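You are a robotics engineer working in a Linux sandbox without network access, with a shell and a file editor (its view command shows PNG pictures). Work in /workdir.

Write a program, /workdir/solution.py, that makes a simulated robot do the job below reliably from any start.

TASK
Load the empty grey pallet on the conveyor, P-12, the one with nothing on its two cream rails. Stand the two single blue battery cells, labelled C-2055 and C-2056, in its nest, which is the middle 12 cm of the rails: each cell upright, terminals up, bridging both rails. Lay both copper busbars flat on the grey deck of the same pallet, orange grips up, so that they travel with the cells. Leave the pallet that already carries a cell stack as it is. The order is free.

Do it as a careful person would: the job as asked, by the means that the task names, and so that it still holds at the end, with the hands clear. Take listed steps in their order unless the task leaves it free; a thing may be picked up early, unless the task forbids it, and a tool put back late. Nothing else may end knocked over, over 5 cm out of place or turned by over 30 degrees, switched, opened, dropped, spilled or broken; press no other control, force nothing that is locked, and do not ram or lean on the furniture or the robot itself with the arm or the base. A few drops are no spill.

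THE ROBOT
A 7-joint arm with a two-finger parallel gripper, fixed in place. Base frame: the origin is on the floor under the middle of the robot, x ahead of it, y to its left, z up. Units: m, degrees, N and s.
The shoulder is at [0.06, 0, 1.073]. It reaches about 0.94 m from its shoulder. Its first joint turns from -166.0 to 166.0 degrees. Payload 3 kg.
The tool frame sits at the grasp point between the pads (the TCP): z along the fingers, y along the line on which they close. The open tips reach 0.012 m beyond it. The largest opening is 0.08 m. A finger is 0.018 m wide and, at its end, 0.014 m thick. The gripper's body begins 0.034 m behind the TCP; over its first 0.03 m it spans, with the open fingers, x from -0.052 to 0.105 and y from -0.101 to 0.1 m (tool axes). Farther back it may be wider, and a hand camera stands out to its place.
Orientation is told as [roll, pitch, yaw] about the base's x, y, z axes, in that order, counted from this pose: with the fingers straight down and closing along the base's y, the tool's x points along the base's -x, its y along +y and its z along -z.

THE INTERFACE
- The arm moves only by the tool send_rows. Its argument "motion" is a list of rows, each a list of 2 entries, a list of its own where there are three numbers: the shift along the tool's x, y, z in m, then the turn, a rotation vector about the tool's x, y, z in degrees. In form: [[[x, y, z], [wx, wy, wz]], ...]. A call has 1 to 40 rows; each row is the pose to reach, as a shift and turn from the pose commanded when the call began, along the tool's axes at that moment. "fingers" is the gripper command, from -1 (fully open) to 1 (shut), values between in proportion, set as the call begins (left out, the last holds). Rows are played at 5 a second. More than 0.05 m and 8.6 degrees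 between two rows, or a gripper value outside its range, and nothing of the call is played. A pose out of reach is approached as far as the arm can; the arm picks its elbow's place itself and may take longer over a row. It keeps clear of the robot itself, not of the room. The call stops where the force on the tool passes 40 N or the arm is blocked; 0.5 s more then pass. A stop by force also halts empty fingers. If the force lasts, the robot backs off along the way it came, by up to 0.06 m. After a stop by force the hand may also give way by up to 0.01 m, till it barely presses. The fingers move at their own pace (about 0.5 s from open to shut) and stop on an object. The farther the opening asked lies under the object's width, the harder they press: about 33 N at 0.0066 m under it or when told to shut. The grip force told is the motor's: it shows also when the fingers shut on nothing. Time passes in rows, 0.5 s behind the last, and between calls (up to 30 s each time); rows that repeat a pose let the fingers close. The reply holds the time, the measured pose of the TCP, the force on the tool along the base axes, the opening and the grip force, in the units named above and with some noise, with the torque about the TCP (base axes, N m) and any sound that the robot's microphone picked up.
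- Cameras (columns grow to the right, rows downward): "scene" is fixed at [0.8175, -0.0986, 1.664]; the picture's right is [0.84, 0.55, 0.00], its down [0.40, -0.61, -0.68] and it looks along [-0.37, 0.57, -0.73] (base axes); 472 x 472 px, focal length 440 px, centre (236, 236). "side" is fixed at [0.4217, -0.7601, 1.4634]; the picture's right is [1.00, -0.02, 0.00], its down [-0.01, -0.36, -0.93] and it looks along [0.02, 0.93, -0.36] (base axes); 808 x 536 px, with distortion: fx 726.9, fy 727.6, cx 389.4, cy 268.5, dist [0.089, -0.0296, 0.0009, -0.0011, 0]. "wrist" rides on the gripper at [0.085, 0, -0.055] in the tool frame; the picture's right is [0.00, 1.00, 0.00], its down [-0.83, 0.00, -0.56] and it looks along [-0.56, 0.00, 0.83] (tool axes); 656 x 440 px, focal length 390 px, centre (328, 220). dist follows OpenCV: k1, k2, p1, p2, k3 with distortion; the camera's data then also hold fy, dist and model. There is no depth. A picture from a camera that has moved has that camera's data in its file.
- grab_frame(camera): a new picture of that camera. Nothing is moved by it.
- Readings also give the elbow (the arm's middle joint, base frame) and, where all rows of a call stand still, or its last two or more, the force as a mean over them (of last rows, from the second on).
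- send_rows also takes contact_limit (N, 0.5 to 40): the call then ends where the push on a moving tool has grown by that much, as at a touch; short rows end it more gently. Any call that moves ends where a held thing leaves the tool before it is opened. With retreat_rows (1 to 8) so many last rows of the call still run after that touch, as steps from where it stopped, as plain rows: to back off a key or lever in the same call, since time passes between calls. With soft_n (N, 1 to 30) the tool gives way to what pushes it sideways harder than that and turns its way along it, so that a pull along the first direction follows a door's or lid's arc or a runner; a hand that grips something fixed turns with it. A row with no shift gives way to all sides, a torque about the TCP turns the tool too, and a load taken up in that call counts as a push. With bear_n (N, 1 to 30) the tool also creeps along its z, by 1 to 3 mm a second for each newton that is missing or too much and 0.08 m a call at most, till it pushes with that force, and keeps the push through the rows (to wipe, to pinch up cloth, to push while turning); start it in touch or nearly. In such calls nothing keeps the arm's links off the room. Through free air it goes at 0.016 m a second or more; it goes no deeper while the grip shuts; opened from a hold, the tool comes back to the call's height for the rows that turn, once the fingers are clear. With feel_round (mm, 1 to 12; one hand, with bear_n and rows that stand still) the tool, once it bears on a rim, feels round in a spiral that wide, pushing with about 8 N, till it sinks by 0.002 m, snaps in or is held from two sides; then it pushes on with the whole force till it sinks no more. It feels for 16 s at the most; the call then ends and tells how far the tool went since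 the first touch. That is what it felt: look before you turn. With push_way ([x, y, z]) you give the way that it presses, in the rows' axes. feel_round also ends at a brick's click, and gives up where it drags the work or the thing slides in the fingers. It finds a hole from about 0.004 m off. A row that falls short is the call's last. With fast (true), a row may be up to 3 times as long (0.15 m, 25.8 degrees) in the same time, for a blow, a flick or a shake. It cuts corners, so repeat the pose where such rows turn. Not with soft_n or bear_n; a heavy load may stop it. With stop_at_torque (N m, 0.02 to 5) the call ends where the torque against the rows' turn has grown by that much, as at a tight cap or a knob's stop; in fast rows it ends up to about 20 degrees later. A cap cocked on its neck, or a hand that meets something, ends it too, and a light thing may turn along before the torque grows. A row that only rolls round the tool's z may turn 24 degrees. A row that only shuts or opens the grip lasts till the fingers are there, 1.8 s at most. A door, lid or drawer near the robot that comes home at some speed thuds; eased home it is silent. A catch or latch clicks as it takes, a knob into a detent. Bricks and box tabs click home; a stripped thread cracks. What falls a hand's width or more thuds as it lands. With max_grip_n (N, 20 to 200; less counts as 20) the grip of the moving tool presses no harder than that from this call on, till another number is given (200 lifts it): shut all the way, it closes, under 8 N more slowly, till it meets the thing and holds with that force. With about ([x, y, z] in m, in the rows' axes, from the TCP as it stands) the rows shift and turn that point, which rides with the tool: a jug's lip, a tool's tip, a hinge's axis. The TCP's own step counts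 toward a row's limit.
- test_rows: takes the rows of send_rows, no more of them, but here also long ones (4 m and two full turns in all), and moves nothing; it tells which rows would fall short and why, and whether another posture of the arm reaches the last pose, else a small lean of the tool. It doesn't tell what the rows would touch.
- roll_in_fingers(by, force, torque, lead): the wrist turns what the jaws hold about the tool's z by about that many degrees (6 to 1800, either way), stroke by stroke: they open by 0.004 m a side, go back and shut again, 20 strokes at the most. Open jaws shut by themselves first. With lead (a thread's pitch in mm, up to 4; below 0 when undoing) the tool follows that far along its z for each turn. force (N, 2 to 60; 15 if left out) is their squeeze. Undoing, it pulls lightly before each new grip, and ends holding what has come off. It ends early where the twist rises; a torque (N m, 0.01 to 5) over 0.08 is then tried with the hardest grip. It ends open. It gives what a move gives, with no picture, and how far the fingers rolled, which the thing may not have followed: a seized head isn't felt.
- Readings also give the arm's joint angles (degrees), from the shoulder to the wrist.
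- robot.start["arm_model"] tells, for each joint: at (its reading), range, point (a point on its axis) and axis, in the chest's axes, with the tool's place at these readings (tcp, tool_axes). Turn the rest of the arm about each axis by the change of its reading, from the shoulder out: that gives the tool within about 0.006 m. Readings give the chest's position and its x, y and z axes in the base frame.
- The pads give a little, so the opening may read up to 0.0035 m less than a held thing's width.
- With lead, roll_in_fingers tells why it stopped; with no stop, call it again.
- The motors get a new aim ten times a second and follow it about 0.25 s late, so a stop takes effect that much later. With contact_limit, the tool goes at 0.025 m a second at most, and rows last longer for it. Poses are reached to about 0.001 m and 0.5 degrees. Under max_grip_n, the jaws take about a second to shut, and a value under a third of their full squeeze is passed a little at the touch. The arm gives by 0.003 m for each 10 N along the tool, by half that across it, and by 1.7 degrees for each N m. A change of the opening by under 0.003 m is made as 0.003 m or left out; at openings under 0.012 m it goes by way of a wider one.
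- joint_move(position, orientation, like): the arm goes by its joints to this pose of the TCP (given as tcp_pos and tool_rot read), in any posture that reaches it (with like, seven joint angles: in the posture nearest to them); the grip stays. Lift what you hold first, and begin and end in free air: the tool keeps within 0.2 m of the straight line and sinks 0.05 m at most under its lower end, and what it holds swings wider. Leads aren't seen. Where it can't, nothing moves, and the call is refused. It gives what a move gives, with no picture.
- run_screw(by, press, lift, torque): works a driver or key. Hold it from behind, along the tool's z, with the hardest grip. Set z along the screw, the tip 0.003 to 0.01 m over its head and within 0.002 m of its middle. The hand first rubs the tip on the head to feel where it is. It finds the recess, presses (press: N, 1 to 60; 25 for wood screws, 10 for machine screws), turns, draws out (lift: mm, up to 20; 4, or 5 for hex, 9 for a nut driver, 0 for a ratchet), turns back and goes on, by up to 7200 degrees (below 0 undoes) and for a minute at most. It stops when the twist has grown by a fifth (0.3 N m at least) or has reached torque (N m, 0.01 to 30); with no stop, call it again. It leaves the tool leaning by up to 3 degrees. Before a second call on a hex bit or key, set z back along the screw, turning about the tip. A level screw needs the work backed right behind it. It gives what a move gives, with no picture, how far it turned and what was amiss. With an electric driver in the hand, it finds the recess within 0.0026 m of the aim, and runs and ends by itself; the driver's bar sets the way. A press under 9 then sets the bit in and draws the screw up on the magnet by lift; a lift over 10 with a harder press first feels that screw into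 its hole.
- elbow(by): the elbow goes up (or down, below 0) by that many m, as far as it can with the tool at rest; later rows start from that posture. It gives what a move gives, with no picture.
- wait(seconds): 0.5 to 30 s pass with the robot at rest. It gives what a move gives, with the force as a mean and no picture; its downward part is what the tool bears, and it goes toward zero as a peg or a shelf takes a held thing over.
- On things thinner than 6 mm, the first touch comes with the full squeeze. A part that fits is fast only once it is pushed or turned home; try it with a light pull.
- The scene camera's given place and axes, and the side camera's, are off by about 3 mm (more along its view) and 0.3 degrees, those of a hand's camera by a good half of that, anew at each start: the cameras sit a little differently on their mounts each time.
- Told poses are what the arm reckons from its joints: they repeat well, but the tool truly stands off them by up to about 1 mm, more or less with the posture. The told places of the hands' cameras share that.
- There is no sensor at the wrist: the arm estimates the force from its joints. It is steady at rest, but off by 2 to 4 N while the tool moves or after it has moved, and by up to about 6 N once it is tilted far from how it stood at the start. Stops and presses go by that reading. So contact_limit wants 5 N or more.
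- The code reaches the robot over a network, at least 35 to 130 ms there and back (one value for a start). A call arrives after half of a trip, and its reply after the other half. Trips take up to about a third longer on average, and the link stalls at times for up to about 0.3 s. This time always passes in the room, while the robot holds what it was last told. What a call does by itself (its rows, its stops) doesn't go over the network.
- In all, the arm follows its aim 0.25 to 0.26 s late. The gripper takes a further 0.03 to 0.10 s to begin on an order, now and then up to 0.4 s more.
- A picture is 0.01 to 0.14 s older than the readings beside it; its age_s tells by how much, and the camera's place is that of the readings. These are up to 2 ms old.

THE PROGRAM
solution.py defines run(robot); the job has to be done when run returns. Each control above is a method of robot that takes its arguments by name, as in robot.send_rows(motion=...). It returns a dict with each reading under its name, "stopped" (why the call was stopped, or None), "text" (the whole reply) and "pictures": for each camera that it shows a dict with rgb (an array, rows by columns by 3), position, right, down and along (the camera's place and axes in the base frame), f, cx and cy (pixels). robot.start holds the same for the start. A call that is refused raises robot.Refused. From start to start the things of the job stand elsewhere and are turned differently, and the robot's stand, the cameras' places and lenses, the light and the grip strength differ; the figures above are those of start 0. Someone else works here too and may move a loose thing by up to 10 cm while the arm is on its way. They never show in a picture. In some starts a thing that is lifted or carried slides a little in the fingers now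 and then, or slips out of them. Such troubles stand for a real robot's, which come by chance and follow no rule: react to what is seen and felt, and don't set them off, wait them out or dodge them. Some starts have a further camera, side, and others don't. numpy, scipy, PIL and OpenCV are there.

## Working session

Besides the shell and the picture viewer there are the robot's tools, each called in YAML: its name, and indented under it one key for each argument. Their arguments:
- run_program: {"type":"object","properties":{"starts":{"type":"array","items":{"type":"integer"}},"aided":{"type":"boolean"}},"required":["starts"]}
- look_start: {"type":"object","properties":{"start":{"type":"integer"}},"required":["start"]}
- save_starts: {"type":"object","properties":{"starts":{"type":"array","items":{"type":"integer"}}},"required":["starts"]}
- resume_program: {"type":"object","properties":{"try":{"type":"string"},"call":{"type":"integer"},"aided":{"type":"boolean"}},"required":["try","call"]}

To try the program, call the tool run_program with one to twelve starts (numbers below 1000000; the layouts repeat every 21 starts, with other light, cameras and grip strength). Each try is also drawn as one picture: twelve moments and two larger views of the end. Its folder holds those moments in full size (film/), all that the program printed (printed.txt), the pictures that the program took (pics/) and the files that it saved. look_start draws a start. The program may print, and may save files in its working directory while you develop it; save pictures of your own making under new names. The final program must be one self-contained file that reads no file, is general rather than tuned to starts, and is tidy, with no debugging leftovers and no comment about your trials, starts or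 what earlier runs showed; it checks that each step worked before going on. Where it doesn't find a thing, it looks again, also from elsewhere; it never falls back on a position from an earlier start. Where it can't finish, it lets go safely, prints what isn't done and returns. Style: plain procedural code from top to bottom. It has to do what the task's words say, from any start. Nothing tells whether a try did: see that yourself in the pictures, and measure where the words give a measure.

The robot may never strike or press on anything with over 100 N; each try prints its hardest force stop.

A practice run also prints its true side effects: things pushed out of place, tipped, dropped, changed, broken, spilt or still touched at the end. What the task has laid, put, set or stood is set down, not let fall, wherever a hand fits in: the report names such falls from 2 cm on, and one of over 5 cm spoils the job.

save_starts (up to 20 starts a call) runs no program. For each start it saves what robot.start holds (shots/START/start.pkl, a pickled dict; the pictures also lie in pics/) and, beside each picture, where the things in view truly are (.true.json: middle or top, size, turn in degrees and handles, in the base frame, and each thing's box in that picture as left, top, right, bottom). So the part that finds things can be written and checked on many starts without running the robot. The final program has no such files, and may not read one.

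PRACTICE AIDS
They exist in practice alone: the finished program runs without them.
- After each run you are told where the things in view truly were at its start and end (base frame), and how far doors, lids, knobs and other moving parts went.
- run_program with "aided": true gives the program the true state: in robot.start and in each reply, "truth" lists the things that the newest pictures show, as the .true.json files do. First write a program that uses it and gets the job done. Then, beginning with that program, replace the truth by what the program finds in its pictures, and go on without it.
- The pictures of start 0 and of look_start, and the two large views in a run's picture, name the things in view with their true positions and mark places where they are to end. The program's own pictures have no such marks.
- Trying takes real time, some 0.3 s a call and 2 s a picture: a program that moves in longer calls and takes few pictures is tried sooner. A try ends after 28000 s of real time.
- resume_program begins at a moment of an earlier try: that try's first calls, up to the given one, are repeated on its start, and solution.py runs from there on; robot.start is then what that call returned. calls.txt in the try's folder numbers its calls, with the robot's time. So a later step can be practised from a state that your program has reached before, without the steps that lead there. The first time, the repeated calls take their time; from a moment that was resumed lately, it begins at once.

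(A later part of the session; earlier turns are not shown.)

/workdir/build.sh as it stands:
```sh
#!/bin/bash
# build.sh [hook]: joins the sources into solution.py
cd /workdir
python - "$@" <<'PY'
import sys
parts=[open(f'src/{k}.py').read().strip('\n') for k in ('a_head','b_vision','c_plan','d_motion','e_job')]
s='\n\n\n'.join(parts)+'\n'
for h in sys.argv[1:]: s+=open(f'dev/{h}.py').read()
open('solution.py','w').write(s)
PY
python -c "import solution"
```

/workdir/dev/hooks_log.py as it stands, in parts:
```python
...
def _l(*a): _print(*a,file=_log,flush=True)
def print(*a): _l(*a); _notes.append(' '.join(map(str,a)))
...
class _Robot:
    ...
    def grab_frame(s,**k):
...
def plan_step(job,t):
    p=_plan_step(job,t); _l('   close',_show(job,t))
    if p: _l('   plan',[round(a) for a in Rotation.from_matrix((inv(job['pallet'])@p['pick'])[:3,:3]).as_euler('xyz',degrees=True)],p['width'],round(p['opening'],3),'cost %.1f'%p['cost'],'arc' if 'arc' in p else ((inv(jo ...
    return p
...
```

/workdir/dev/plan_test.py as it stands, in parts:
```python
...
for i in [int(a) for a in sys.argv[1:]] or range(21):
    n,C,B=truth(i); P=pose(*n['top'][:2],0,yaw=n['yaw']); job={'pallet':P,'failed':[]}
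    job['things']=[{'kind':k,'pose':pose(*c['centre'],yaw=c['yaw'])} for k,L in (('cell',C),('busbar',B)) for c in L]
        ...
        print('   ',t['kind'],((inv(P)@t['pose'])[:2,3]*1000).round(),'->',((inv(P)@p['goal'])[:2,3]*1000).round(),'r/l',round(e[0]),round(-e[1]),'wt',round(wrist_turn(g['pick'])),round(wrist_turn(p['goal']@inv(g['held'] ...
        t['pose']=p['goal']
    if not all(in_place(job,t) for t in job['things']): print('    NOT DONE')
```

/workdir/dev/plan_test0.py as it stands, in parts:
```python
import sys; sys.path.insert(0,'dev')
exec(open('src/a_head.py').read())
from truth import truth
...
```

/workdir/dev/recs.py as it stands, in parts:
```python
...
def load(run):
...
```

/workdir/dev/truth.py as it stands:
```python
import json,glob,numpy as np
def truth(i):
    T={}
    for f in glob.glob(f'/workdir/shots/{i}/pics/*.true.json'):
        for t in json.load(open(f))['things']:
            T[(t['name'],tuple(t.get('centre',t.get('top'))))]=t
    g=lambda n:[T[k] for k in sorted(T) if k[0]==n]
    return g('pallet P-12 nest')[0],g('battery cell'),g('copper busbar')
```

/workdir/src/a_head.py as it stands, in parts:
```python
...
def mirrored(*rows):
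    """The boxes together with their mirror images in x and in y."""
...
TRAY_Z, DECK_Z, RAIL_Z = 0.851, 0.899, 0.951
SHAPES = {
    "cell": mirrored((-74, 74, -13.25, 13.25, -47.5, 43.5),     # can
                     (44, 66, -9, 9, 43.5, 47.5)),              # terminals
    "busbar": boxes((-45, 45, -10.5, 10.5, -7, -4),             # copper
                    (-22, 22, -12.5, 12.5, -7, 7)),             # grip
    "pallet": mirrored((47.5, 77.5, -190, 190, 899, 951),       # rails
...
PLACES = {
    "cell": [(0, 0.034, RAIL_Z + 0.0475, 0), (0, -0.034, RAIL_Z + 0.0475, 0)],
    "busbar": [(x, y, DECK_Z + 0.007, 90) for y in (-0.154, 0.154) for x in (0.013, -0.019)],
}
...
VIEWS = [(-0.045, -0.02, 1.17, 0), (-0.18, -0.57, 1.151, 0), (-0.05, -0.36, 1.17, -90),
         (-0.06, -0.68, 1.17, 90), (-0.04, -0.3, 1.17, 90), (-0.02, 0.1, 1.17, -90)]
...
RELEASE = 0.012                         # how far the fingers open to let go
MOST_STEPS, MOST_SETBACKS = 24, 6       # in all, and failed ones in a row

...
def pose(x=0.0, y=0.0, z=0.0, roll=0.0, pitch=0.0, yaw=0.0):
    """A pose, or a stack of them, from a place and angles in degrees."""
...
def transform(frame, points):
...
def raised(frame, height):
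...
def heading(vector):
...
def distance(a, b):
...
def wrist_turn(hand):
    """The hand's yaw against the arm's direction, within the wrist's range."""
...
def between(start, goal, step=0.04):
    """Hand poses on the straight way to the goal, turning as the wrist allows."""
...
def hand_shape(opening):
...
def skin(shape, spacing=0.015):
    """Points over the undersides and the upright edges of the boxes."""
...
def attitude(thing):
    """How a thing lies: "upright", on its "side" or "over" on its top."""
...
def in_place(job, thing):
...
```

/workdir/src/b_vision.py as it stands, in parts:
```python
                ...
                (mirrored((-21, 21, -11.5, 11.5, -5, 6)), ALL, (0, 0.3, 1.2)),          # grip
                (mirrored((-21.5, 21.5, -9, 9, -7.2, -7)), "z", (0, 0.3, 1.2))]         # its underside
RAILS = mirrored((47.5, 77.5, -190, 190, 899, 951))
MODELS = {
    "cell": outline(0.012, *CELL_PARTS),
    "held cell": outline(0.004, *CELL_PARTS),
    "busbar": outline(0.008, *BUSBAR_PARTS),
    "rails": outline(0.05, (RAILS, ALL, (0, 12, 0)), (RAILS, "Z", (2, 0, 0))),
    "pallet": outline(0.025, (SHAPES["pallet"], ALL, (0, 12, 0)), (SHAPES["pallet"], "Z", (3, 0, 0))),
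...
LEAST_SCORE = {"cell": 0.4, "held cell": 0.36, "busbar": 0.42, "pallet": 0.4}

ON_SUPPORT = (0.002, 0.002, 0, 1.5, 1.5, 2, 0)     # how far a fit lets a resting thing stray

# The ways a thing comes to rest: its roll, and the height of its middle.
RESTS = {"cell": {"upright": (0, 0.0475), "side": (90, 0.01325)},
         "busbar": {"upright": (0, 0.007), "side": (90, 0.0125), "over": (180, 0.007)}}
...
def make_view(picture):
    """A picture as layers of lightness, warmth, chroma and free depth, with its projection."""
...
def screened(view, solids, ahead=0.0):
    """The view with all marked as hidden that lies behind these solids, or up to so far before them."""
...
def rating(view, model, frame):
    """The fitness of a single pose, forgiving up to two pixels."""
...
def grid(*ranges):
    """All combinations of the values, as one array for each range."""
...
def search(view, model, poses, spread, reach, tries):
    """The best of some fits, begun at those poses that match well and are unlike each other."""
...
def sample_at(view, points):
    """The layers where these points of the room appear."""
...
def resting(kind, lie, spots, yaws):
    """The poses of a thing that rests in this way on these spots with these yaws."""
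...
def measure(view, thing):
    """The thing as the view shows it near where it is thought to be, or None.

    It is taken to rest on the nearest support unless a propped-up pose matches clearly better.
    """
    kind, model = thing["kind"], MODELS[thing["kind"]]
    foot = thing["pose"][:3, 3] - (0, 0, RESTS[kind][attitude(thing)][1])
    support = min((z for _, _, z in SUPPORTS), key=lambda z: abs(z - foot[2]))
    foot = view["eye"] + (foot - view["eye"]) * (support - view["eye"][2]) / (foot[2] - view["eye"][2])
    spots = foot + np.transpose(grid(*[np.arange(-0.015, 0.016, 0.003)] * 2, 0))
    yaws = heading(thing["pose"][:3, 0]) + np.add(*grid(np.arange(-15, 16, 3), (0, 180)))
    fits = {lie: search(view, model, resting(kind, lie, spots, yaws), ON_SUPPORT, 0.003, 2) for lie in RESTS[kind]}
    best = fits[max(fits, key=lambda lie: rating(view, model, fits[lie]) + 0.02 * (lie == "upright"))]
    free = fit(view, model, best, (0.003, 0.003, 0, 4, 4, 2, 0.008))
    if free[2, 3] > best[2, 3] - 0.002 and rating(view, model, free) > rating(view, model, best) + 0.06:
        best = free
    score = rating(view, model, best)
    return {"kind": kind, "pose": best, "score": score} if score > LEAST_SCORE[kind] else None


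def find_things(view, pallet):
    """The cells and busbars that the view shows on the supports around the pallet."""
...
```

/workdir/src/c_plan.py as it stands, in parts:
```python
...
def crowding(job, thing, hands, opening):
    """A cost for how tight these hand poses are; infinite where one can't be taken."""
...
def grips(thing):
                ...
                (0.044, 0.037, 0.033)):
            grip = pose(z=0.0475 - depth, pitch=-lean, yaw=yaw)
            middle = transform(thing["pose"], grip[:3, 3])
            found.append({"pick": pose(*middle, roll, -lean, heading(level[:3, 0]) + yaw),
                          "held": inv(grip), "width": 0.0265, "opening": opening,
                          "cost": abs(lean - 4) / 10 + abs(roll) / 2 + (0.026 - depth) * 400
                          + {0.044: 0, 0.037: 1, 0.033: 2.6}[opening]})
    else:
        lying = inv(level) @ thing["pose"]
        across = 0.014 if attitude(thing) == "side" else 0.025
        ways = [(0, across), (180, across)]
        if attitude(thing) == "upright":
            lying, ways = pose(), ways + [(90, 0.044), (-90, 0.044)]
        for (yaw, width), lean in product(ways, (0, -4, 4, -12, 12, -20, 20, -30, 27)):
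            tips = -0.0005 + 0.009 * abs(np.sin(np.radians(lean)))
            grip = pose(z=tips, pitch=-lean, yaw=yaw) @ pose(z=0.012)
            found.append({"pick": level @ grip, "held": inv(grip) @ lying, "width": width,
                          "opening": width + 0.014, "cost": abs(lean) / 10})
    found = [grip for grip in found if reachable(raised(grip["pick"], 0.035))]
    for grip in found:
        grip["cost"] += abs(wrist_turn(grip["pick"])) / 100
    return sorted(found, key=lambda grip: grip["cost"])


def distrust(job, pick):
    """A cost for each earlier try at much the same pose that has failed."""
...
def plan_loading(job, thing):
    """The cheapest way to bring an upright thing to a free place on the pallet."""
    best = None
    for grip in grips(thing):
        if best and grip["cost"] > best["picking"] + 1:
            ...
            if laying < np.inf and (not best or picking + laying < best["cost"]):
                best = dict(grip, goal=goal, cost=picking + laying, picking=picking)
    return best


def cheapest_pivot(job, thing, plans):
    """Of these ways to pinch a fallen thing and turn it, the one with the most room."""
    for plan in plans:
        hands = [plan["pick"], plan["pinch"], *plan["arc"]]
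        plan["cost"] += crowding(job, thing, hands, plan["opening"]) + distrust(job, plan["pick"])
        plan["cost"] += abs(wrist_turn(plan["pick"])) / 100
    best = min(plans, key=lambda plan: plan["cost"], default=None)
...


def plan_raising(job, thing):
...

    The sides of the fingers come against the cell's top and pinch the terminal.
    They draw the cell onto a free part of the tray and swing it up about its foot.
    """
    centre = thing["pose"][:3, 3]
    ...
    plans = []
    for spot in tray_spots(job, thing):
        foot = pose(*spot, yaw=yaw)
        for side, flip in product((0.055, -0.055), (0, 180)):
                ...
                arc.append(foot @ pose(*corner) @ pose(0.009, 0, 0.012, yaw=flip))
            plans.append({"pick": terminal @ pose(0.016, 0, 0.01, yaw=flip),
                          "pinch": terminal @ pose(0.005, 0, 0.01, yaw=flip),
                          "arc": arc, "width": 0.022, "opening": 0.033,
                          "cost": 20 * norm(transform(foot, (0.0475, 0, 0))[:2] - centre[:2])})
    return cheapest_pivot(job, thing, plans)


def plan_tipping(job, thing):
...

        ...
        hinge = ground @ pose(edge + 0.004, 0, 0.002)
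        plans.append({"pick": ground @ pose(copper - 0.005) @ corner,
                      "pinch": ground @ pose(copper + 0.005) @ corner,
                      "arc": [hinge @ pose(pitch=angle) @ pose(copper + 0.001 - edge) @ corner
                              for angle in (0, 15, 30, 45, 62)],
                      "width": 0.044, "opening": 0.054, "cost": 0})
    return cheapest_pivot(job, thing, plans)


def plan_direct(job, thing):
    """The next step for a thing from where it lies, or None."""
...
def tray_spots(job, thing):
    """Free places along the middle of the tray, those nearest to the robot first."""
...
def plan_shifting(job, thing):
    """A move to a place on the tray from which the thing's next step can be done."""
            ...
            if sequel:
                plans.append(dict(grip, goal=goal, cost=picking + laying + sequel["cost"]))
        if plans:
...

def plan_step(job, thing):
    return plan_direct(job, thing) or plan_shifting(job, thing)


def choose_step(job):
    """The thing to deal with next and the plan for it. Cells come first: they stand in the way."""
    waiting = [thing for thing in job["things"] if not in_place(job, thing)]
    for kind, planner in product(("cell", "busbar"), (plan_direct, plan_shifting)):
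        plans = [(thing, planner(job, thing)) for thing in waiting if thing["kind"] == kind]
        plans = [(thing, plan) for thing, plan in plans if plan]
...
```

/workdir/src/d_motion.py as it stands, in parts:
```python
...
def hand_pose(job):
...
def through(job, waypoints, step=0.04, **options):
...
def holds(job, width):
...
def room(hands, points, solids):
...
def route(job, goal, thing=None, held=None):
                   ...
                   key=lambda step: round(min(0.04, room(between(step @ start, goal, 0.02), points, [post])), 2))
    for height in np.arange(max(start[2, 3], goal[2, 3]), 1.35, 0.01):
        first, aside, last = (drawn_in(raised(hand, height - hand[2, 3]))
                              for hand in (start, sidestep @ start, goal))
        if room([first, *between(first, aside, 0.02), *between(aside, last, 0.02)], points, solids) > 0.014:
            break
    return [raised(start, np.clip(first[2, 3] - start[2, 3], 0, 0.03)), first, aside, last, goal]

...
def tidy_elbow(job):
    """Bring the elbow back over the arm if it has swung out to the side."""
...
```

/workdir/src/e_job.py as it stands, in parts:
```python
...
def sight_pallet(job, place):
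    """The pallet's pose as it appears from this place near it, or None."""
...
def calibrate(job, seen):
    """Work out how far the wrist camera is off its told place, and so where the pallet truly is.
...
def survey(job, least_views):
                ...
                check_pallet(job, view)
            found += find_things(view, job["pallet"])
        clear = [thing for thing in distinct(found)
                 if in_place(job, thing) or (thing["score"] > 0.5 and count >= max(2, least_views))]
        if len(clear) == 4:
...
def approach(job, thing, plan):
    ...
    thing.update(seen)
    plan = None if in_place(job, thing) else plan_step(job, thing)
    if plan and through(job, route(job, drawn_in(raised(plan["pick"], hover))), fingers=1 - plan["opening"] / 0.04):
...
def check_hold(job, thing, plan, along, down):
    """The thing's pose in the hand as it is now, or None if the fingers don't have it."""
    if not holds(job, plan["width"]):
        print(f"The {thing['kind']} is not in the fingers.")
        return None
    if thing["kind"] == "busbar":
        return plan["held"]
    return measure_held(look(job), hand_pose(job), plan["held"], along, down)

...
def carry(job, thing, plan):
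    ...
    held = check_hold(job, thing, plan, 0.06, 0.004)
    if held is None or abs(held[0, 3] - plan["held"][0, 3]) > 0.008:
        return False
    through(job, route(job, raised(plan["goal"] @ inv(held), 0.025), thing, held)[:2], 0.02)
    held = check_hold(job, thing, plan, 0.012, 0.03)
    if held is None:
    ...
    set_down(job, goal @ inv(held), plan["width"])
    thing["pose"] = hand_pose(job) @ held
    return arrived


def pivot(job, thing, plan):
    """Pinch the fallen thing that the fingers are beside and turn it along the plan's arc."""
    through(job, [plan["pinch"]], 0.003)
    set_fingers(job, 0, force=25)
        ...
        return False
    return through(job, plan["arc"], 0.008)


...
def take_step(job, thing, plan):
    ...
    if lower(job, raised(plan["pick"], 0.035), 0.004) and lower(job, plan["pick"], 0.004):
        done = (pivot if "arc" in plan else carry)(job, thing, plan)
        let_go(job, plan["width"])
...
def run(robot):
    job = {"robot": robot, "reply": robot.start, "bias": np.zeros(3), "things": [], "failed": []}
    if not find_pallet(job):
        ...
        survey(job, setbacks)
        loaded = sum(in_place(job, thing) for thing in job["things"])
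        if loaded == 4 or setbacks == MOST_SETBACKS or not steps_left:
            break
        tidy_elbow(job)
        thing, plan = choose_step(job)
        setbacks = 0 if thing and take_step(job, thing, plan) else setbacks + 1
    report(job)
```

View /tmp/m.png

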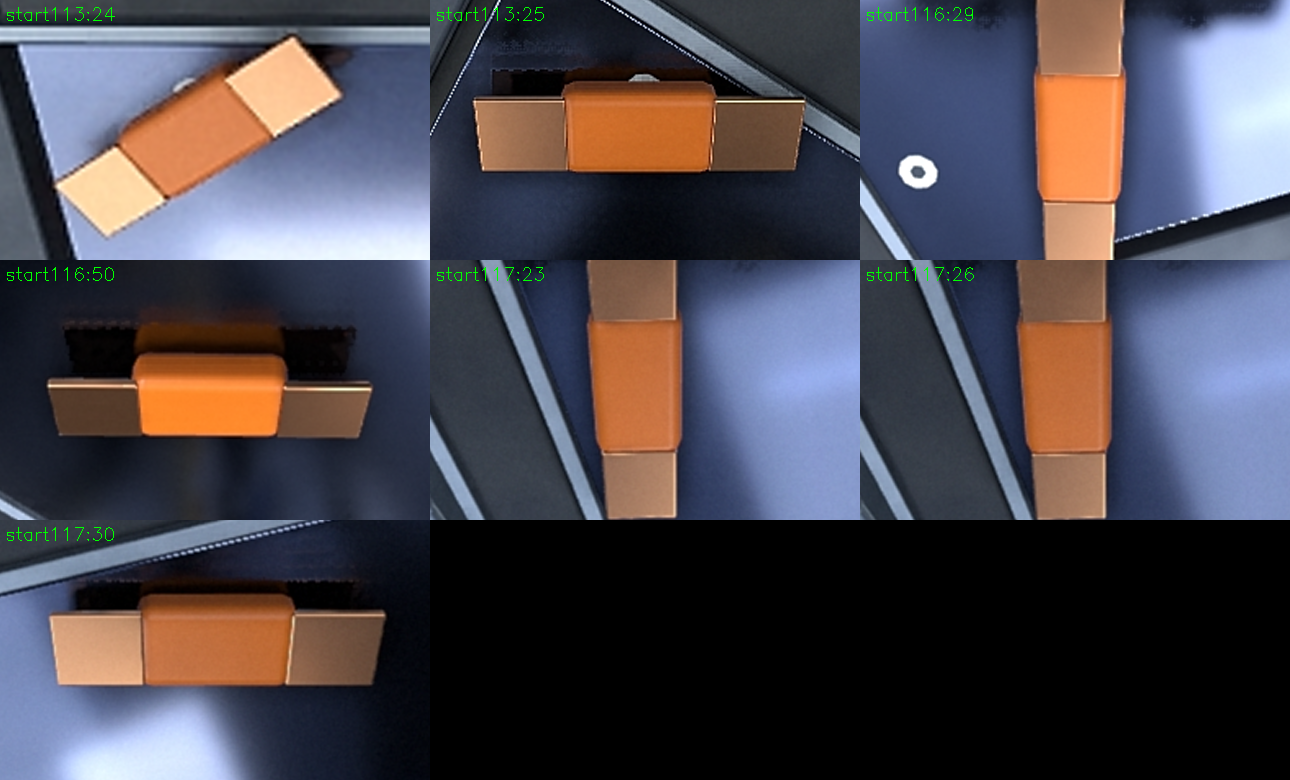

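```bash
cd /workdir && python - <<'EOF'
s=open('src/b_vision.py').read()
s=s.replace('(mirrored((-21.5, 21.5, -9, 9, -7.2, -7)), "z", (0, 0.3, 1.2))]         # its underside','(mirrored((-21.5, 21.5, -11, 11, -7.2, -7)), "z", (0, 0.3, 1.2))]       # its underside')
s=s.replace('''    if free[2, 3] > best[2, 3] - 0.002 and rating(view, model, free) > rating(view, model, best) + 0.06:
''','''    afloat = transform(free, skin(SHAPES[kind]))[:, 2].min() - support
    if -0.004 < afloat < MOST_AFLOAT[kind] and rating(view, model, free) > rating(view, model, best) + 0.06:
''')
s=s.replace('''ON_SUPPORT = (0.002, 0.002, 0, 1.5, 1.5, 2, 0)     # how far a fit lets a resting thing stray''','''ON_SUPPORT = (0.002, 0.002, 0, 1.5, 1.5, 2, 0)      # how far a fit lets a resting thing stray
MOST_AFLOAT = {"cell": 0.03, "busbar": 0.005}       # how far over its support it may be found''')
open('src/b_vision.py','w').write(s)
EOF
cat > dev/lies.py <<'EOF'
exec(open('/workdir/dev/v.py').read())
import multiprocessing as mp,functools
@functools.lru_cache(2)
def L(run): return load(run)
def look(r):
    b=r['bias']; b=np.array([0,0,b]) if np.ndim(b)==0 else b
    v=make_view(dict(r,position=np.array(r['position'])-r['hand'][:3,:3]@b))
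    return screened(v,[(r['hand'],hand_shape(r['opening'])),(r['pallet'],SHAPES['pallet'])])
def work(it):
    run,k,tag,tilt,u,v_,z,c,yaw=it; r=L(run)[k]; v=look(r); model=MODELS['busbar']
    foot=np.array(c); foot[2]=TRAY_Z if c[2]<0.89 else DECK_Z
    spots=foot+np.transpose(grid(*[np.arange(-0.015,0.016,0.003)]*2,0)); yaws=yaw+np.add(*grid(np.arange(-15,16,3),(0,180)))
    sc={lie:rating(v,model,search(v,model,resting('busbar',lie,spots,yaws),ON_SUPPORT,0.003,2)) for lie in RESTS['busbar']}
    true='upright' if tilt<20 else 'side' if tilt<150 else 'over'
    return tag[0],true,round(100*sc[true]),round(100*(sc[true]-max(s for l,s in sc.items() if l!=true))),f'{run[9:]}:{k}'
if __name__=='__main__':
  items=pickle.load(open('/tmp/fallen.pkl','rb')); seen=set(); its=[]
  for i in items:
    key=(i[0],i[2],round(i[4]/10),round(i[5]/10))
    if key not in seen: seen.add(key); its.append(i)
  for run in ('023_start104','023_start109','024_start118','024_start120','024_start107'):
    for k,r in enumerate(L(run)):
      if r['tag']=='approach' or k==3 or k==len(L(run))-1:
        for t in r['truth']:
          if t['name']=='copper busbar' and t['tilt']<20 and (r['tag']!='approach' or norm(np.array(t['centre'])-r['hand'][:3,3])<0.115) and sample_at(look(r),np.array([t['centre']]))[0,3]>1: its.append((run,k,r['tag'],t['tilt'],0,0,0,t['centre'],t['yaw']))
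  with mp.Pool(2) as p: R=p.map(work,its)
  for tag in 'as':
    for lie in RESTS['busbar']: print(tag,lie,' '.join('%d/%+d%s'%(r[2],r[3],'('+r[4]+')' if r[3]<3 else '') for r in R if r[:2]==(tag,lie)))
EOF
OMP_NUM_THREADS=1 python dev/lies.py
```

```text
a upright 70/+30 70/+31 68/+29 69/+33 68/+29 69/+31 79/+35 72/+32 70/+31 74/+25 72/+31 71/+29 67/+31
a side 56/+16 52/+17 61/+10 59/+24 72/+21 76/+18 53/+15
a over 63/+17 67/+6 61/+16 69/+17 59/+5 64/+20
s upright 54/+11 67/+26 68/+21 67/+22 80/+19 84/+15 69/+24 60/+12 81/+24 82/+15 66/+25 58/+13 82/+16 78/+19 61/+19 56/+14
s side 65/+22 37/-3(111:20) 38/-3(111:23) 67/+22 61/+15 43/-5(113:33) 51/-9(113:38) 68/+16 43/-4(117:35)
s over 74/-2(113:24) 53/+2(116:22) 45/-7(116:38) 74/+0(116:43) 68/+5 66/+1(116:47) 72/+4 69/+7 73/-3(117:29)
```

```bash
cd /workdir && python - <<'EOF'
s=open('src/b_vision.py').read()
s=s.replace('''+ 0.02 * (lie == "upright"))]''','''- 0.05 * (lie == "upright"))]''')
s=s.replace('''    It is taken to rest on the nearest support unless a propped-up pose matches clearly better.
''','''    It counts as upright only where that matches clearly best, and is taken to
    rest on the nearest support unless a propped-up pose matches clearly better.
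''')
open('src/b_vision.py','w').write(s)

s=open('src/a_head.py').read()
s=s.replace("MOST_STEPS, MOST_SETBACKS = 24, 6       # in all","MOST_STEPS, MOST_SETBACKS = 40, 10      # in all")
s=s.rstrip('\n')+'''


def settled(job, thing):
    """Whether a thing is in its place and was set down there, rather than having fallen into it."""
    return in_place(job, thing) and any(distance(thing["pose"], laid) < 0.015 for laid in job["laid"])
'''
open('src/a_head.py','w').write(s)

s=open('src/c_plan.py').read()
s=s.replace('''if not in_place(job, thing)]''','''if not settled(job, thing)]''')
open('src/c_plan.py','w').write(s)

s=open('src/d_motion.py').read()
s=s.replace('''        if room([first, *between(first, aside, 0.02), *between(aside, last, 0.02)], points, solids) > 0.014:
            break
''','''        if all(room([hand], points, solids) > min(0.014, least + 0.2 * distance(hand, last))
               for hand in [first, *between(first, aside, 0.02), *between(aside, last, 0.02)]):
            break
''')
s=s.replace('''    for height in np.arange(max(start[2, 3], goal[2, 3]), 1.35, 0.01):''','''    least = 0.014 if held is None else max(0.002, room([goal], points, solids) - 0.001)
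    for height in np.arange(max(start[2, 3], goal[2, 3]), 1.35, 0.01):''')
open('src/d_motion.py','w').write(s)

s=open('src/e_job.py').read()
s=s.replace("plan = None if in_place(job, thing) else plan_step(job, thing)","plan = None if settled(job, thing) else plan_step(job, thing)")
s=s.replace('''    if held is None or abs(held[0, 3] - plan["held"][0, 3]) > 0.008:
        return False
''','''    if held is None or abs(held[0, 3] - plan["held"][0, 3]) > 0.008:
        job["failed"].append(plan["pick"])
        return False
''')
s=s.replace('''    thing["pose"] = hand_pose(job) @ held
    return arrived
''','''    if not holds(job, plan["width"]):
        return False
    thing["pose"] = hand_pose(job) @ held
    job["laid"].append(thing["pose"])
    return arrived
''')
s=s.replace('''"things": [], "failed": []}''','''"things": [], "failed": [], "laid": []}''')
s=s.replace('''        loaded = sum(in_place(job, thing) for thing in job["things"])
        if loaded == 4 or setbacks == MOST_SETBACKS or not steps_left:
            break
        tidy_elbow(job)
        thing, plan = choose_step(job)
''','''        thing, plan = choose_step(job)
        loaded = not thing and sum(in_place(job, thing) for thing in job["things"]) == 4
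        if loaded or setbacks == MOST_SETBACKS or not steps_left:
            break
        tidy_elbow(job)
''')
open('src/e_job.py','w').write(s)
EOF
./build.sh hooks_log; sed -i "s/'failed':\[\]/'failed':[],'laid':[]/; s/t\['pose'\]=p\['goal'\]/t['pose']=p['goal']; job['laid'].append(p['goal'])/" dev/plan_test.py; OMP_NUM_THREADS=1 python dev/plan_test.py | grep -E "busbar|NOT" | grep -oE "NOT DONE|h [0-9.]+" | sort | uniq -c
```

```text
      4 h 0.896
      2 h 0.897
      1 h 0.927
     10 h 0.943
     20 h 0.953
      1 h 0.954
      1 h 0.973
      4 h 0.993
      4 h 1.003
      2 h 1.004
```

run_program:
  starts: [124,125,126,127,128,129,130,131,132,133,134,135]
  aided: true

```text
start 124: the program ran to its end; ended at 257 s after 100 calls; force stops 0; side effects: none; picture: runs/025_start124/film.png
truly, at the start (base frame, m): copper busbar middle [0.663, -0.403, 0.858], turned 99.0 degrees; workpiece pallet middle [0.707, 0.278, 0.916], turned 0.0 degrees; copper busbar middle [0.75, -0.341, 0.858], turned 75.0 degrees; battery cell middle [0.672, -0.16, 0.9], turned 0.0 degrees; pallet P-12 nest top [0.707, 0.287, 0.951], turned 0.0 degrees; battery cell middle [0.713, -0.236, 0.9], turned 165.0 degrees
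truly, at the end (base frame, m): copper busbar middle [0.688, 0.13, 0.906], turned 90.0 degrees; workpiece pallet middle [0.707, 0.278, 0.916], turned 0.0 degrees; copper busbar middle [0.721, 0.13, 0.906], turned 90.0 degrees; battery cell middle [0.706, 0.25, 0.998], turned 0.0 degrees; pallet P-12 nest top [0.707, 0.287, 0.951], turned 0.0 degrees; battery cell middle [0.706, 0.318, 0.998], turned -180.0 degrees
The busbar is not in the fingers.

start 125: the program ran to its end; ended at 208 s after 84 calls; force stops 0; side effects: none; picture: runs/025_start125/film.png
truly, at the start (base frame, m): copper busbar middle [0.769, -0.344, 0.858], turned 77.0 degrees; workpiece pallet middle [0.757, 0.278, 0.916], turned 0.0 degrees; copper busbar middle [0.681, -0.389, 0.859], turned 64.0 degrees; battery cell middle [0.661, -0.257, 0.9], turned 124.0 degrees; pallet P-12 nest top [0.757, 0.287, 0.951], turned 0.0 degrees; battery cell middle [0.811, -0.182, 0.9], turned -129.0 degrees
truly, at the end (base frame, m): copper busbar middle [0.738, 0.132, 0.906], turned 89.0 degrees; workpiece pallet middle [0.757, 0.278, 0.916], turned 0.0 degrees; copper busbar middle [0.771, 0.131, 0.906], turned 90.0 degrees; battery cell middle [0.758, 0.32, 0.998], turned 180.0 degrees; pallet P-12 nest top [0.757, 0.287, 0.951], turned 0.0 degrees; battery cell middle [0.757, 0.252, 0.998], turned 180.0 degrees

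start 126: the program ran to its end; ended at 269 s after 110 calls; force stops 0; side effects: none; picture: runs/025_start126/film.png
truly, at the start (base frame, m): copper busbar middle [0.687, 0.194, 0.859], turned -149.0 degrees; workpiece pallet middle [0.268, 0.732, 0.916], turned 45.0 degrees; copper busbar middle [0.784, 0.323, 0.86], turned -85.0 degrees; battery cell middle [0.58, 0.367, 0.9], turned -126.0 degrees; pallet P-12 nest top [0.262, 0.738, 0.951], turned 45.0 degrees; battery cell middle [0.661, 0.35, 0.9], turned -137.0 degrees
truly, at the end (base frame, m): copper busbar middle [0.358, 0.616, 0.906], turned -45.0 degrees; workpiece pallet middle [0.268, 0.732, 0.916], turned 45.0 degrees; copper busbar middle [0.38, 0.638, 0.906], turned -45.0 degrees; battery cell middle [0.285, 0.713, 0.998], turned -135.0 degrees; pallet P-12 nest top [0.262, 0.738, 0.951], turned 45.0 degrees; battery cell middle [0.237, 0.761, 0.998], turned -135.0 degrees
The cell is not in the fingers.

start 127: the program ran to its end; ended at 309 s after 115 calls; force stops 0; side effects: none; picture: runs/025_start127/film.png
truly, at the start (base frame, m): copper busbar middle [0.772, -0.487, 0.858], turned -6.0 degrees; workpiece pallet middle [0.757, 0.228, 0.916], turned 0.0 degrees; copper busbar middle [0.682, -0.388, 0.859], turned 131.0 degrees; battery cell middle [0.776, -0.218, 0.9], turned -168.0 degrees; pallet P-12 nest top [0.757, 0.237, 0.951], turned 0.0 degrees; battery cell middle [0.772, -0.287, 0.9], turned -7.0 degrees
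truly, at the end (base frame, m): copper busbar middle [0.74, 0.084, 0.906], turned 90.0 degrees; workpiece pallet middle [0.757, 0.228, 0.916], turned 0.0 degrees; copper busbar middle [0.77, 0.084, 0.906], turned 90.0 degrees; battery cell middle [0.756, 0.272, 0.998], turned -180.0 degrees; pallet P-12 nest top [0.757, 0.237, 0.951], turned 0.0 degrees; battery cell middle [0.756, 0.204, 0.998], turned 0.0 degrees
The busbar is not in the fingers.

start 128: the program ran to its end; ended at 224 s after 91 calls; force stops 0; side effects: none; picture: runs/025_start128/film.png
truly, at the start (base frame, m): copper busbar middle [0.721, 0.138, 0.86], turned 152.0 degrees; workpiece pallet middle [0.303, 0.697, 0.916], turned 45.0 degrees; copper busbar middle [0.822, 0.254, 0.859], turned -110.0 degrees; battery cell middle [0.569, 0.343, 0.9], turned 45.0 degrees; pallet P-12 nest top [0.297, 0.703, 0.951], turned 45.0 degrees; battery cell middle [0.695, 0.35, 0.9], turned 66.0 degrees
truly, at the end (base frame, m): copper busbar middle [0.414, 0.603, 0.906], turned 135.0 degrees; workpiece pallet middle [0.303, 0.697, 0.916], turned 45.0 degrees; copper busbar middle [0.392, 0.58, 0.906], turned -45.0 degrees; battery cell middle [0.271, 0.726, 0.998], turned 45.0 degrees; pallet P-12 nest top [0.297, 0.703, 0.951], turned 45.0 degrees; battery cell middle [0.321, 0.678, 0.998], turned 45.0 degrees

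start 129: the program ran to its end; ended at 262 s after 100 calls; force stops 0; side effects: none; picture: runs/025_start129/film.png
truly, at the start (base frame, m): copper busbar middle [0.774, 0.382, 0.859], turned 68.0 degrees; workpiece pallet middle [0.304, 0.767, 0.916], turned 45.0 degrees; copper busbar middle [0.828, 0.269, 0.859], turned 89.0 degrees; battery cell middle [0.598, 0.441, 0.898], turned -150.0 degrees; pallet P-12 nest top [0.297, 0.774, 0.951], turned 45.0 degrees; battery cell middle [0.611, 0.337, 0.9], turned -118.0 degrees
truly, at the end (base frame, m): copper busbar middle [0.415, 0.672, 0.906], turned 136.0 degrees; workpiece pallet middle [0.304, 0.767, 0.916], turned 45.0 degrees; copper busbar middle [0.394, 0.65, 0.906], turned -45.0 degrees; battery cell middle [0.322, 0.748, 0.998], turned -134.0 degrees; pallet P-12 nest top [0.297, 0.774, 0.951], turned 45.0 degrees; battery cell middle [0.273, 0.795, 0.998], turned -135.0 degrees
The busbar is not in the fingers.

start 130: the program ran to its end; ended at 262 s after 99 calls; force stops 0; side effects: none; picture: runs/025_start130/film.png
truly, at the start (base frame, m): copper busbar middle [0.69, -0.334, 0.859], turned 160.0 degrees; workpiece pallet middle [0.757, 0.328, 0.916], turned 0.0 degrees; copper busbar middle [0.752, -0.275, 0.858], turned 10.0 degrees; battery cell middle [0.713, -0.207, 0.9], turned -17.0 degrees; pallet P-12 nest top [0.757, 0.337, 0.951], turned 0.0 degrees; battery cell middle [0.793, -0.127, 0.9], turned 2.0 degrees
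truly, at the end (base frame, m): copper busbar middle [0.735, 0.183, 0.906], turned -90.0 degrees; workpiece pallet middle [0.757, 0.328, 0.916], turned 0.0 degrees; copper busbar middle [0.769, 0.183, 0.906], turned 90.0 degrees; battery cell middle [0.757, 0.371, 0.998], turned 0.0 degrees; pallet P-12 nest top [0.757, 0.337, 0.951], turned 0.0 degrees; battery cell middle [0.757, 0.303, 0.998], turned 0.0 degrees
The busbar is not in the fingers.

start 131: the program ran to its end; ended at 226 s after 85 calls; force stops 0; side effects: none; picture: runs/025_start131/film.png
truly, at the start (base frame, m): copper busbar middle [0.739, 0.149, 0.859], turned 69.0 degrees; workpiece pallet middle [0.339, 0.661, 0.916], turned 45.0 degrees; copper busbar middle [0.867, 0.192, 0.859], turned -85.0 degrees; battery cell middle [0.661, 0.306, 0.898], turned -44.0 degrees; pallet P-12 nest top [0.332, 0.667, 0.951], turned 45.0 degrees; battery cell middle [0.7, 0.338, 0.898], turned 140.0 degrees
truly, at the end (base frame, m): copper busbar middle [0.451, 0.568, 0.906], turned 135.0 degrees; workpiece pallet middle [0.339, 0.661, 0.916], turned 45.0 degrees; copper busbar middle [0.427, 0.545, 0.906], turned 135.0 degrees; battery cell middle [0.356, 0.643, 0.998], turned 45.0 degrees; pallet P-12 nest top [0.332, 0.667, 0.951], turned 45.0 degrees; battery cell middle [0.308, 0.691, 0.998], turned -135.0 degrees

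start 132: the program ran to its end; ended at 300 s after 116 calls; force stops 0; side effects: none; picture: runs/025_start132/film.png
truly, at the start (base frame, m): copper busbar middle [0.704, -0.445, 0.859], turned -134.0 degrees; workpiece pallet middle [0.757, 0.278, 0.916], turned 0.0 degrees; copper busbar middle [0.796, -0.355, 0.858], turned 100.0 degrees; battery cell middle [0.723, -0.16, 0.9], turned 0.0 degrees; pallet P-12 nest top [0.757, 0.287, 0.951], turned 0.0 degrees; battery cell middle [0.731, -0.239, 0.898], turned -157.0 degrees
truly, at the end (base frame, m): copper busbar middle [0.771, 0.134, 0.906], turned -90.0 degrees; workpiece pallet middle [0.757, 0.278, 0.916], turned 0.0 degrees; copper busbar middle [0.738, 0.134, 0.906], turned 90.0 degrees; battery cell middle [0.756, 0.322, 0.998], turned 0.0 degrees; pallet P-12 nest top [0.757, 0.287, 0.951], turned 0.0 degrees; battery cell middle [0.757, 0.254, 0.998], turned 180.0 degrees
The cell is not in the fingers.

start 133: the program ran to its end; ended at 428 s after 161 calls; force stops 0; side effects: none; picture: runs/025_start133/film.png
truly, at the start (base frame, m): copper busbar middle [0.712, 0.223, 0.86], turned -161.0 degrees; workpiece pallet middle [0.339, 0.732, 0.916], turned 45.0 degrees; copper busbar middle [0.879, 0.28, 0.859], turned -180.0 degrees; battery cell middle [0.684, 0.404, 0.898], turned 8.0 degrees; pallet P-12 nest top [0.332, 0.738, 0.951], turned 45.0 degrees; battery cell middle [0.731, 0.33, 0.898], turned 45.0 degrees
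truly, at the end (base frame, m): copper busbar middle [0.45, 0.637, 0.906], turned -45.0 degrees; workpiece pallet middle [0.339, 0.732, 0.916], turned 45.0 degrees; copper busbar middle [0.427, 0.614, 0.906], turned -46.0 degrees; battery cell middle [0.357, 0.714, 0.998], turned 45.0 degrees; pallet P-12 nest top [0.332, 0.738, 0.951], turned 45.0 degrees; battery cell middle [0.308, 0.762, 0.998], turned 45.0 degrees
The cell is not in the fingers. | The busbar is not in the fingers. | The busbar is not in the fingers.

start 134: the program ran to its end; ended at 1240 s after 385 calls; force stops 0; side effects: none; picture: runs/025_start134/film.png
truly, at the start (base frame, m): copper busbar middle [0.751, 0.353, 0.859], turned -48.0 degrees; workpiece pallet middle [0.303, 0.696, 0.916], turned 45.0 degrees; copper busbar middle [0.734, 0.146, 0.86], turned 61.0 degrees; battery cell middle [0.575, 0.369, 0.9], turned 54.0 degrees; pallet P-12 nest top [0.297, 0.703, 0.951], turned 45.0 degrees; battery cell middle [0.612, 0.265, 0.9], turned 87.0 degrees
truly, at the end (base frame, m): copper busbar middle [0.766, 0.379, 0.864], turned -46.0 degrees; workpiece pallet middle [0.303, 0.696, 0.916], turned 45.0 degrees; copper busbar middle [0.417, 0.603, 0.906], turned -45.0 degrees; battery cell middle [0.322, 0.677, 0.998], turned 45.0 degrees; pallet P-12 nest top [0.297, 0.703, 0.951], turned 45.0 degrees; battery cell middle [0.274, 0.726, 0.998], turned 45.0 degrees
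The busbar is not in the fingers. | The busbar is not in the fingers. | The busbar is not in the fingers. | The busbar is not in the fingers. | Not done: 1 of 2 busbars lie on the deck.

start 135: the program ran to its end; ended at 263 s after 102 calls; force stops 0; side effects: none; picture: runs/025_start135/film.png
truly, at the start (base frame, m): copper busbar middle [0.822, -0.014, 0.859], turned 107.0 degrees; workpiece pallet middle [0.339, 0.52, 0.916], turned 45.0 degrees; copper busbar middle [0.88, 0.038, 0.859], turned -37.0 degrees; battery cell middle [0.686, 0.21, 0.9], turned -106.0 degrees; pallet P-12 nest top [0.332, 0.526, 0.951], turned 45.0 degrees; battery cell middle [0.728, 0.123, 0.898], turned -136.0 degrees
truly, at the end (base frame, m): copper busbar middle [0.451, 0.426, 0.906], turned 135.0 degrees; workpiece pallet middle [0.339, 0.52, 0.916], turned 45.0 degrees; copper busbar middle [0.429, 0.404, 0.906], turned -45.0 degrees; battery cell middle [0.308, 0.548, 0.998], turned -135.0 degrees; pallet P-12 nest top [0.332, 0.526, 0.951], turned 45.0 degrees; battery cell middle [0.356, 0.501, 0.998], turned -135.0 degrees
```

```bash
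cd /workdir; cat > dev/brief.sh <<'EOF'
#!/bin/bash
grep -E "close|plan|left the|^The|^Not" /workdir/runs/$1/log.txt | sed -E 's/stopped in row [0-9]+: the held thing left the tool.*\[ *([-0-9.e+]+) +([-0-9.e+]+) +([-0-9.e+]+) *\] \[.*/SLIP \1 \2 \3/; s/follow False \[[^]]*\]//' | cut -c1-85 | paste -s -d' ' | sed 's/   close/\nclose/g' | tr -s ' ' | cut -c1-215
EOF
chmod +x dev/brief.sh; dev/brief.sh 025_start134; tail -14 runs/025_start134/log.txt | cut -c1-120; echo; grep -h "left the" runs/02[2-5]_*/log.txt | sed -E 's/.*left the tool.*\[ *([-0-9.e+]+) +([-0-9.e+]+) +([-0-9.e+]+) *\] \[.*/\2 \3/' | awk '{printf "(%d %d) ",$1,$2}'
```

```text
close cell [-83, -530, 898] yaw -138 tilt 1 sc 0.62 err [2, 3, -2]/2 plan [0, -4, 42] 0.0265 0.044 cost 1.2 [ 0. 34.] 
close cell [-37, -433, 898] yaw -170 tilt 0 sc 0.66 err [3, 1, -2]/1 plan [0, -4, 9] 0.0265 0.044 cost 3.7 [ 0. -34.] 
close busbar [76, -568, 858] yaw 87 tilt 0 sc 0.63 err [3, 0, -1]/6 plan [0, 0, -2] 0.044 0.058 cost 4.8 [ 13. -154.] SLIP 76. -568. 990. The busbar is not in the fingers. 
close busbar [76, -570, 858] yaw 87 tilt 0 sc 0.62 err [3, 0, -1]/6 plan [0, 0, -3] 0.044 0.058 cost 4.3 [ 13. -154.] SLIP 76. -570. 948. The busbar is not in the fingers. 
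close busbar [-85, -704, 858] yaw -163 tilt 1 sc 0.68 err [2, -2, -2]/2 plan [0, 0, -73] 0.044 0.058 cost 4.7 [ 13. -154.] SLIP -85. -703. 951. The busbar is not in the fingers. 
close busbar [-58, -752, 858] yaw 152 tilt 179 sc 0.59 err [1, -3, -1]/177 plan [0, -15, -118] 0.044 0.054 cost 2.7 arc 
close busbar [105, -560, 863] yaw 89 tilt 89 sc 0.49 err [3, 0, -1]/90 
close busbar [104, -560, 863] yaw 89 tilt 89 sc 0.50 err [2, 0, -1]/90 
close busbar [105, -560, 863] yaw 89 tilt 89 sc 0.49 err [3, 0, -1]/90 
close busbar [104, -560, 863] yaw 89 tilt 89 sc 0.49 err [2, 0, -1]/90 
close busbar [104, -560, 863] yaw 89 tilt 89 sc 0.49 err [2, 0, -1]/90 
close busbar [-72, -772, 863] yaw 155 tilt 92 sc 0.58 err [2, -4, -3]/96 plan [0, 0, -24] 0.014 0.028 cost 3.0 [ -25. -490.] SLIP -24. -490. 900. The busbar is not in the fingers. 
close busbar [-9, -470, 858] yaw 135 tilt 0 sc 0.67 err [2, 1, 0]/0 plan [0, 4, 45] 0.044 0.058 cost 3.7 [ 13. -154.] 
close busbar [105, -560, 863] yaw 89 tilt 89 sc 0.49 err [3, 0, -1]/90 
close busbar [105, -560, 863] yaw 89 tilt 89 sc 0.50 err [2, 0, -1]/90 
close busbar [105, -560, 863] yaw 89 tilt 89 sc 0.49 err [3, 0, -1]/90 
close busbar [104, -560, 863] yaw 89 tilt 89 sc 0.49 err [2, 0, -1]/90 
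close busbar [104, -560, 863] yaw 89 tilt 89 sc 0.50 err [2, 0, -1]/90 
close busbar [104, -560, 863] yaw 89 tilt 89 sc 0.49 err [2, 0, -1]/90 
close busbar [105, -560, 863] yaw 89 tilt 90 sc 0.50 err [2, 0, -1]/90 
close busbar [105, -560, 863] yaw 89 tilt 90 sc 0.50 err [2, 0, -1]/90 
close busbar [104, -560, 863] yaw 89 tilt 89 sc 0.50 err [2, 0, -1]/90 
close busbar [104, -560, 863] yaw 89 tilt 89 sc 0.49 err [2, 0, -1]/90 Not done: 1 of 2 busbars lie on the deck.
pic 113 approach 1180.1 [46, 63, -43, 45, 39, 78, -25]
   close busbar [104, -560, 863] yaw 89 tilt 89 sc 0.49 err [2, 0, -1]/90
pic 114 survey 1188.9 [104, 35, -51, 66, 27, 90, 14]
pic 115 survey 1198.2 [106, -24, -76, 110, -24, 78, -9]
pic 116 survey 1207.6 [103, 26, -76, 90, 26, 83, 71]
pic 117 survey 1218.7 [41, 34, -41, 64, 21, 90, -130]
pic 118 survey 1226.6 [76, 14, -32, 88, 7, 80, -92]
pic 119 survey 1240.0 [-36, -18, 106, 96, 17, 80, 112]
    cell [0, -33, 998] yaw 0 tilt 0 sc 0.81 err [1, 2, 0]/0 IN
    busbar [16, -153, 906] yaw -91 tilt 3 sc 0.78 err [2, 2, 0]/0 IN
    busbar [111, -560, 858] yaw 87 tilt 1 sc 0.61 err [7, 4, -6]/90 
    cell [0, 33, 998] yaw 0 tilt 0 sc 0.51 err [2, -1, 0]/0 IN
Done: 2 of 2 cells stand in the nest.
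Not done: 1 of 2 busbars lie on the deck.

(-523 1056) (-592 940) (-677 940) (-557 988) (-155 987) (-154 971) (-655 945) (-731 997) (-506 931) (-433 988) (-703 982) (-575 991) (-695 988) (-554 895) (-526 935) (-358 1033) (-556 1023) (-660 964) (-530 950) (-574 897) (-628 990) (-696 1025) (-463 953) (-487 1056) (-536 1004) (-672 978) (-525 1030) (-360 1055) (-567 953) (-568 990) (-570 948) (-703 951) (-490 900) 
```

```bash
cd /workdir && python - <<'EOF'
s=open('src/c_plan.py').read()
old=s[s.index('''        lying = inv(level) @ thing["pose"]'''):s.index('''    found = [grip for grip in found if reachable''')]
new='''        lying = pose() if attitude(thing) == "upright" else inv(level) @ thing["pose"]
        across, ends = {"upright": (0.025, 0), "side": (0.014, 0.008), "over": (0.025, None)}[attitude(thing)]
        ways = [(yaw, across, 0) for yaw in (0, 180)]
        if ends is not None:        # by the ends of its grip, the fingers passing beside any upright copper
            ways += [(yaw, 0.044, ends * lying[1, 2]) for yaw in (90, -90)]
        for (yaw, width, aside), lean in product(ways, (0, -4, 4, -12, 12, -20, 20, -30, 27)):
            tips = -0.0005 + 0.009 * abs(np.sin(np.radians(lean)))
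            grip = pose(0, aside, tips, pitch=-lean, yaw=yaw) @ pose(z=0.012)
            if not aside or abs(lean) < 15:
                found.append({"pick": level @ grip, "held": inv(grip) @ lying, "width": width,
                              "opening": width + 0.014, "cost": abs(lean) / 10 + 300 * abs(aside)})
'''
s=s.replace(old,new)
s=s.replace('''def cheapest_pivot(job, thing, plans):
    """Of these ways to pinch a fallen thing and turn it, the one with the most room."""
    for plan in plans:
        hands = [plan["pick"], plan["pinch"], *plan["arc"]]
        plan["cost"] += crowding(job, thing, hands, plan["opening"]) + distrust(job, plan["pick"])
        plan["cost"] += abs(wrist_turn(plan["pick"])) / 100''','''def roomiest(job, thing, plans):
    """Of these ways to take the hand to a pose and along a path from there, the one with the most room."""
    for plan in plans:
        plan["cost"] += crowding(job, thing, [plan["pick"], *plan["path"]], plan["opening"])
        plan["cost"] += distrust(job, plan["pick"]) + abs(wrist_turn(plan["pick"])) / 100''')
s=s.replace("cheapest_pivot(","roomiest(")
s=s.replace('''    They draw the cell onto a free part of the tray and swing it up about its foot.
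''','''    They swing the cell up about its foot; on the tray they first draw it to a free place.
''')
s=s.replace('''    for spot in tray_spots(job, thing):
        foot = pose(*spot, yaw=yaw)''','''    for spot in tray_spots(job, thing) if centre[2] < DECK_Z else [transform(lying, (-0.0475, 0, -0.01325))]:
        foot = pose(*spot, yaw=yaw)''')
s=s.replace('''            plans.append({"pick": terminal @ pose(0.016, 0, 0.01, yaw=flip),
                          "pinch": terminal @ pose(0.005, 0, 0.01, yaw=flip),
                          "arc": arc, "width": 0.022, "opening": 0.033,
''','''            plans.append({"action": "pivot", "pick": terminal @ pose(0.016, 0, 0.01, yaw=flip),
                          "path": [terminal @ pose(0.005, 0, 0.01, yaw=flip), *arc],
                          "width": 0.022, "opening": 0.033,
''')
s=s.replace('''        plans.append({"pick": ground @ pose(copper - 0.005) @ corner,
                      "pinch": ground @ pose(copper + 0.005) @ corner,
                      "arc": [hinge @ pose(pitch=angle) @ pose(copper + 0.001 - edge) @ corner
                              for angle in (0, 15, 30, 45, 62)],
                      "width": 0.044, "opening": 0.054, "cost": 0})''','''        arc = [hinge @ pose(pitch=angle) @ pose(copper + 0.001 - edge) @ corner for angle in (0, 15, 30, 45, 62)]
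        plans.append({"action": "pivot", "pick": ground @ pose(copper - 0.005) @ corner,
                      "path": [ground @ pose(copper + 0.005) @ corner, *arc],
                      "width": 0.044, "opening": 0.054, "cost": 0})''')
s=s.replace("best = dict(grip, goal=goal, cost=picking + laying, picking=picking)",'best = dict(grip, action="carry", goal=goal, cost=picking + laying, picking=picking)')
s=s.replace('plans.append(dict(grip, goal=goal, cost=picking + laying + sequel["cost"]))','plans.append(dict(grip, action="carry", goal=goal, cost=picking + laying + sequel["cost"]))')
s=s.replace('''def plan_step(job, thing):
    return plan_direct(job, thing) or plan_shifting(job, thing)
''','''def plan_dragging(job, thing):
    """Draw a thing that the fingers can't get around toward the middle of the tray, pressing on its top."""
    centre = thing["pose"][:3, 3]
    top = transform(thing["pose"], skin(SHAPES[thing["kind"]]))[:, 2].max()
    ways = [(spot - centre) * (1, 1, 0) for spot in tray_spots(job, thing) if centre[2] < DECK_Z]
    plans = []
    for way, turn, lean in product(ways[:3], range(0, 360, 45), (0, 15, 30)):
        tips = top + 0.004 + 0.009 * np.sin(np.radians(lean))
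        pick = pose(*centre[:2], tips, 0, -lean, heading(job["pallet"][:3, 0]) + turn) @ pose(z=0.012)
        plans.append({"action": "drag", "pick": pick, "path": [pose(*way * 0.07 / max(0.07, norm(way))) @ pick],
                      "width": 0, "opening": 0, "cost": lean / 10})
    return roomiest(job, thing, plans)


def plan_step(job, thing):
    return plan_direct(job, thing) or plan_shifting(job, thing) or plan_dragging(job, thing)
''')
s=s.replace('''    for kind, planner in product(("cell", "busbar"), (plan_direct, plan_shifting)):
''','''    for kind, planner in [*product(SHAPES, (plan_direct, plan_shifting)), *product(SHAPES, [plan_dragging])]:
''').replace("product(SHAPES,","product(PLACES,")
open('src/c_plan.py','w').write(s)

s=open('src/e_job.py').read()
s=s.replace('''through(job, [plan["pinch"]], 0.003)''','''through(job, plan["path"][:1], 0.003)''')
s=s.replace('''    return through(job, plan["arc"], 0.008)
''','''    return through(job, plan["path"][1:], 0.008)


def drag(job, thing, plan):
    """Press the shut fingers on the thing under them and draw it along the plan's path."""
    through(job, [raised(plan["pick"], -0.015)], 0.002, contact_limit=6)
    sunk = hand_pose(job)[2, 3] - plan["pick"][2, 3]
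    if sunk < -0.013:
        print(f"The {thing['kind']} is not under the fingers.")
        return False
    return through(job, [raised(hand, sunk) for hand in plan["path"]], 0.005, bear_n=10)
''')
s=s.replace('''turn it along the plan's arc''','''turn it along the plan's path''')
s=s.replace('''done = (pivot if "arc" in plan else carry)(job, thing, plan)''','''done = {"carry": carry, "pivot": pivot, "drag": drag}[plan["action"]](job, thing, plan)''')
s=s.replace('''            found += find_things(view, job["pallet"])
''','''            found += find_things(view, job["pallet"])
            tidy_elbow(job)
''')
s=s.replace('''            break
        tidy_elbow(job)
''','''            break
''')
open('src/e_job.py','w').write(s)
s=open('dev/hooks_log.py').read()
s=s.replace("""'arc' if 'arc' in p else""","""p['action'] if p['action']!='carry' else""")
open('dev/hooks_log.py','w').write(s)
EOF
cat > dev/hooks_resume.py <<'EOF'

def find_pallet(job):
    R=job['robot']; R.grab_frame(camera='scene'); n=[t for t in R.truth if t['name']=='pallet P-12 nest'][0]
    job['pallet']=pose(*n['top'][:2],0,yaw=n['yaw']); LEAST_SCORE['pallet']=0.2
    calibrate(job,sight_pallet(job,VIEWS[0])); _l('bias',job['bias'])
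    for t in R.truth:
        if t['name'] in _NAMES and (inv(job['pallet'])@[*t['centre'],1])[1]>-0.2: job['laid'].append(pose(*t['centre']))
    return True
EOF
./build.sh hooks_log hooks_resume; grep -n "^pic 7[0-9] \|^pic 6[0-9] " runs/025_start134/log.txt | grep approach; awk '$2>770 && $2<800' runs/025_start134/calls.txt
```

```text
173:pic 61 approach 651.9 [22, 30, 14, 92, -12, 62, -48]
183:pic 64 approach 698.5 [29, 56, -2, 48, 3, 73, -17]
192:pic 67 approach 725.6 [32, 56, -10, 48, 10, 73, -16]
201:pic 70 approach 748.7 [36, 58, -17, 46, 16, 74, -20]
210:pic 74 approach 782.4 [35, 57, -16, 47, 15, 73, -19]
220:pic 79 approach 826.4 [37, 57, -20, 48, 18, 74, -21]
253 771.4 s send_rows
254 775.0 s send_rows
255 775.1 s grab_frame
256 782.4 s send_rows
257 782.5 s grab_frame
258 787.1 s send_rows
259 791.2 s send_rows
260 791.3 s grab_frame
261 799.4 s send_rows
262 799.5 s grab_frame
```

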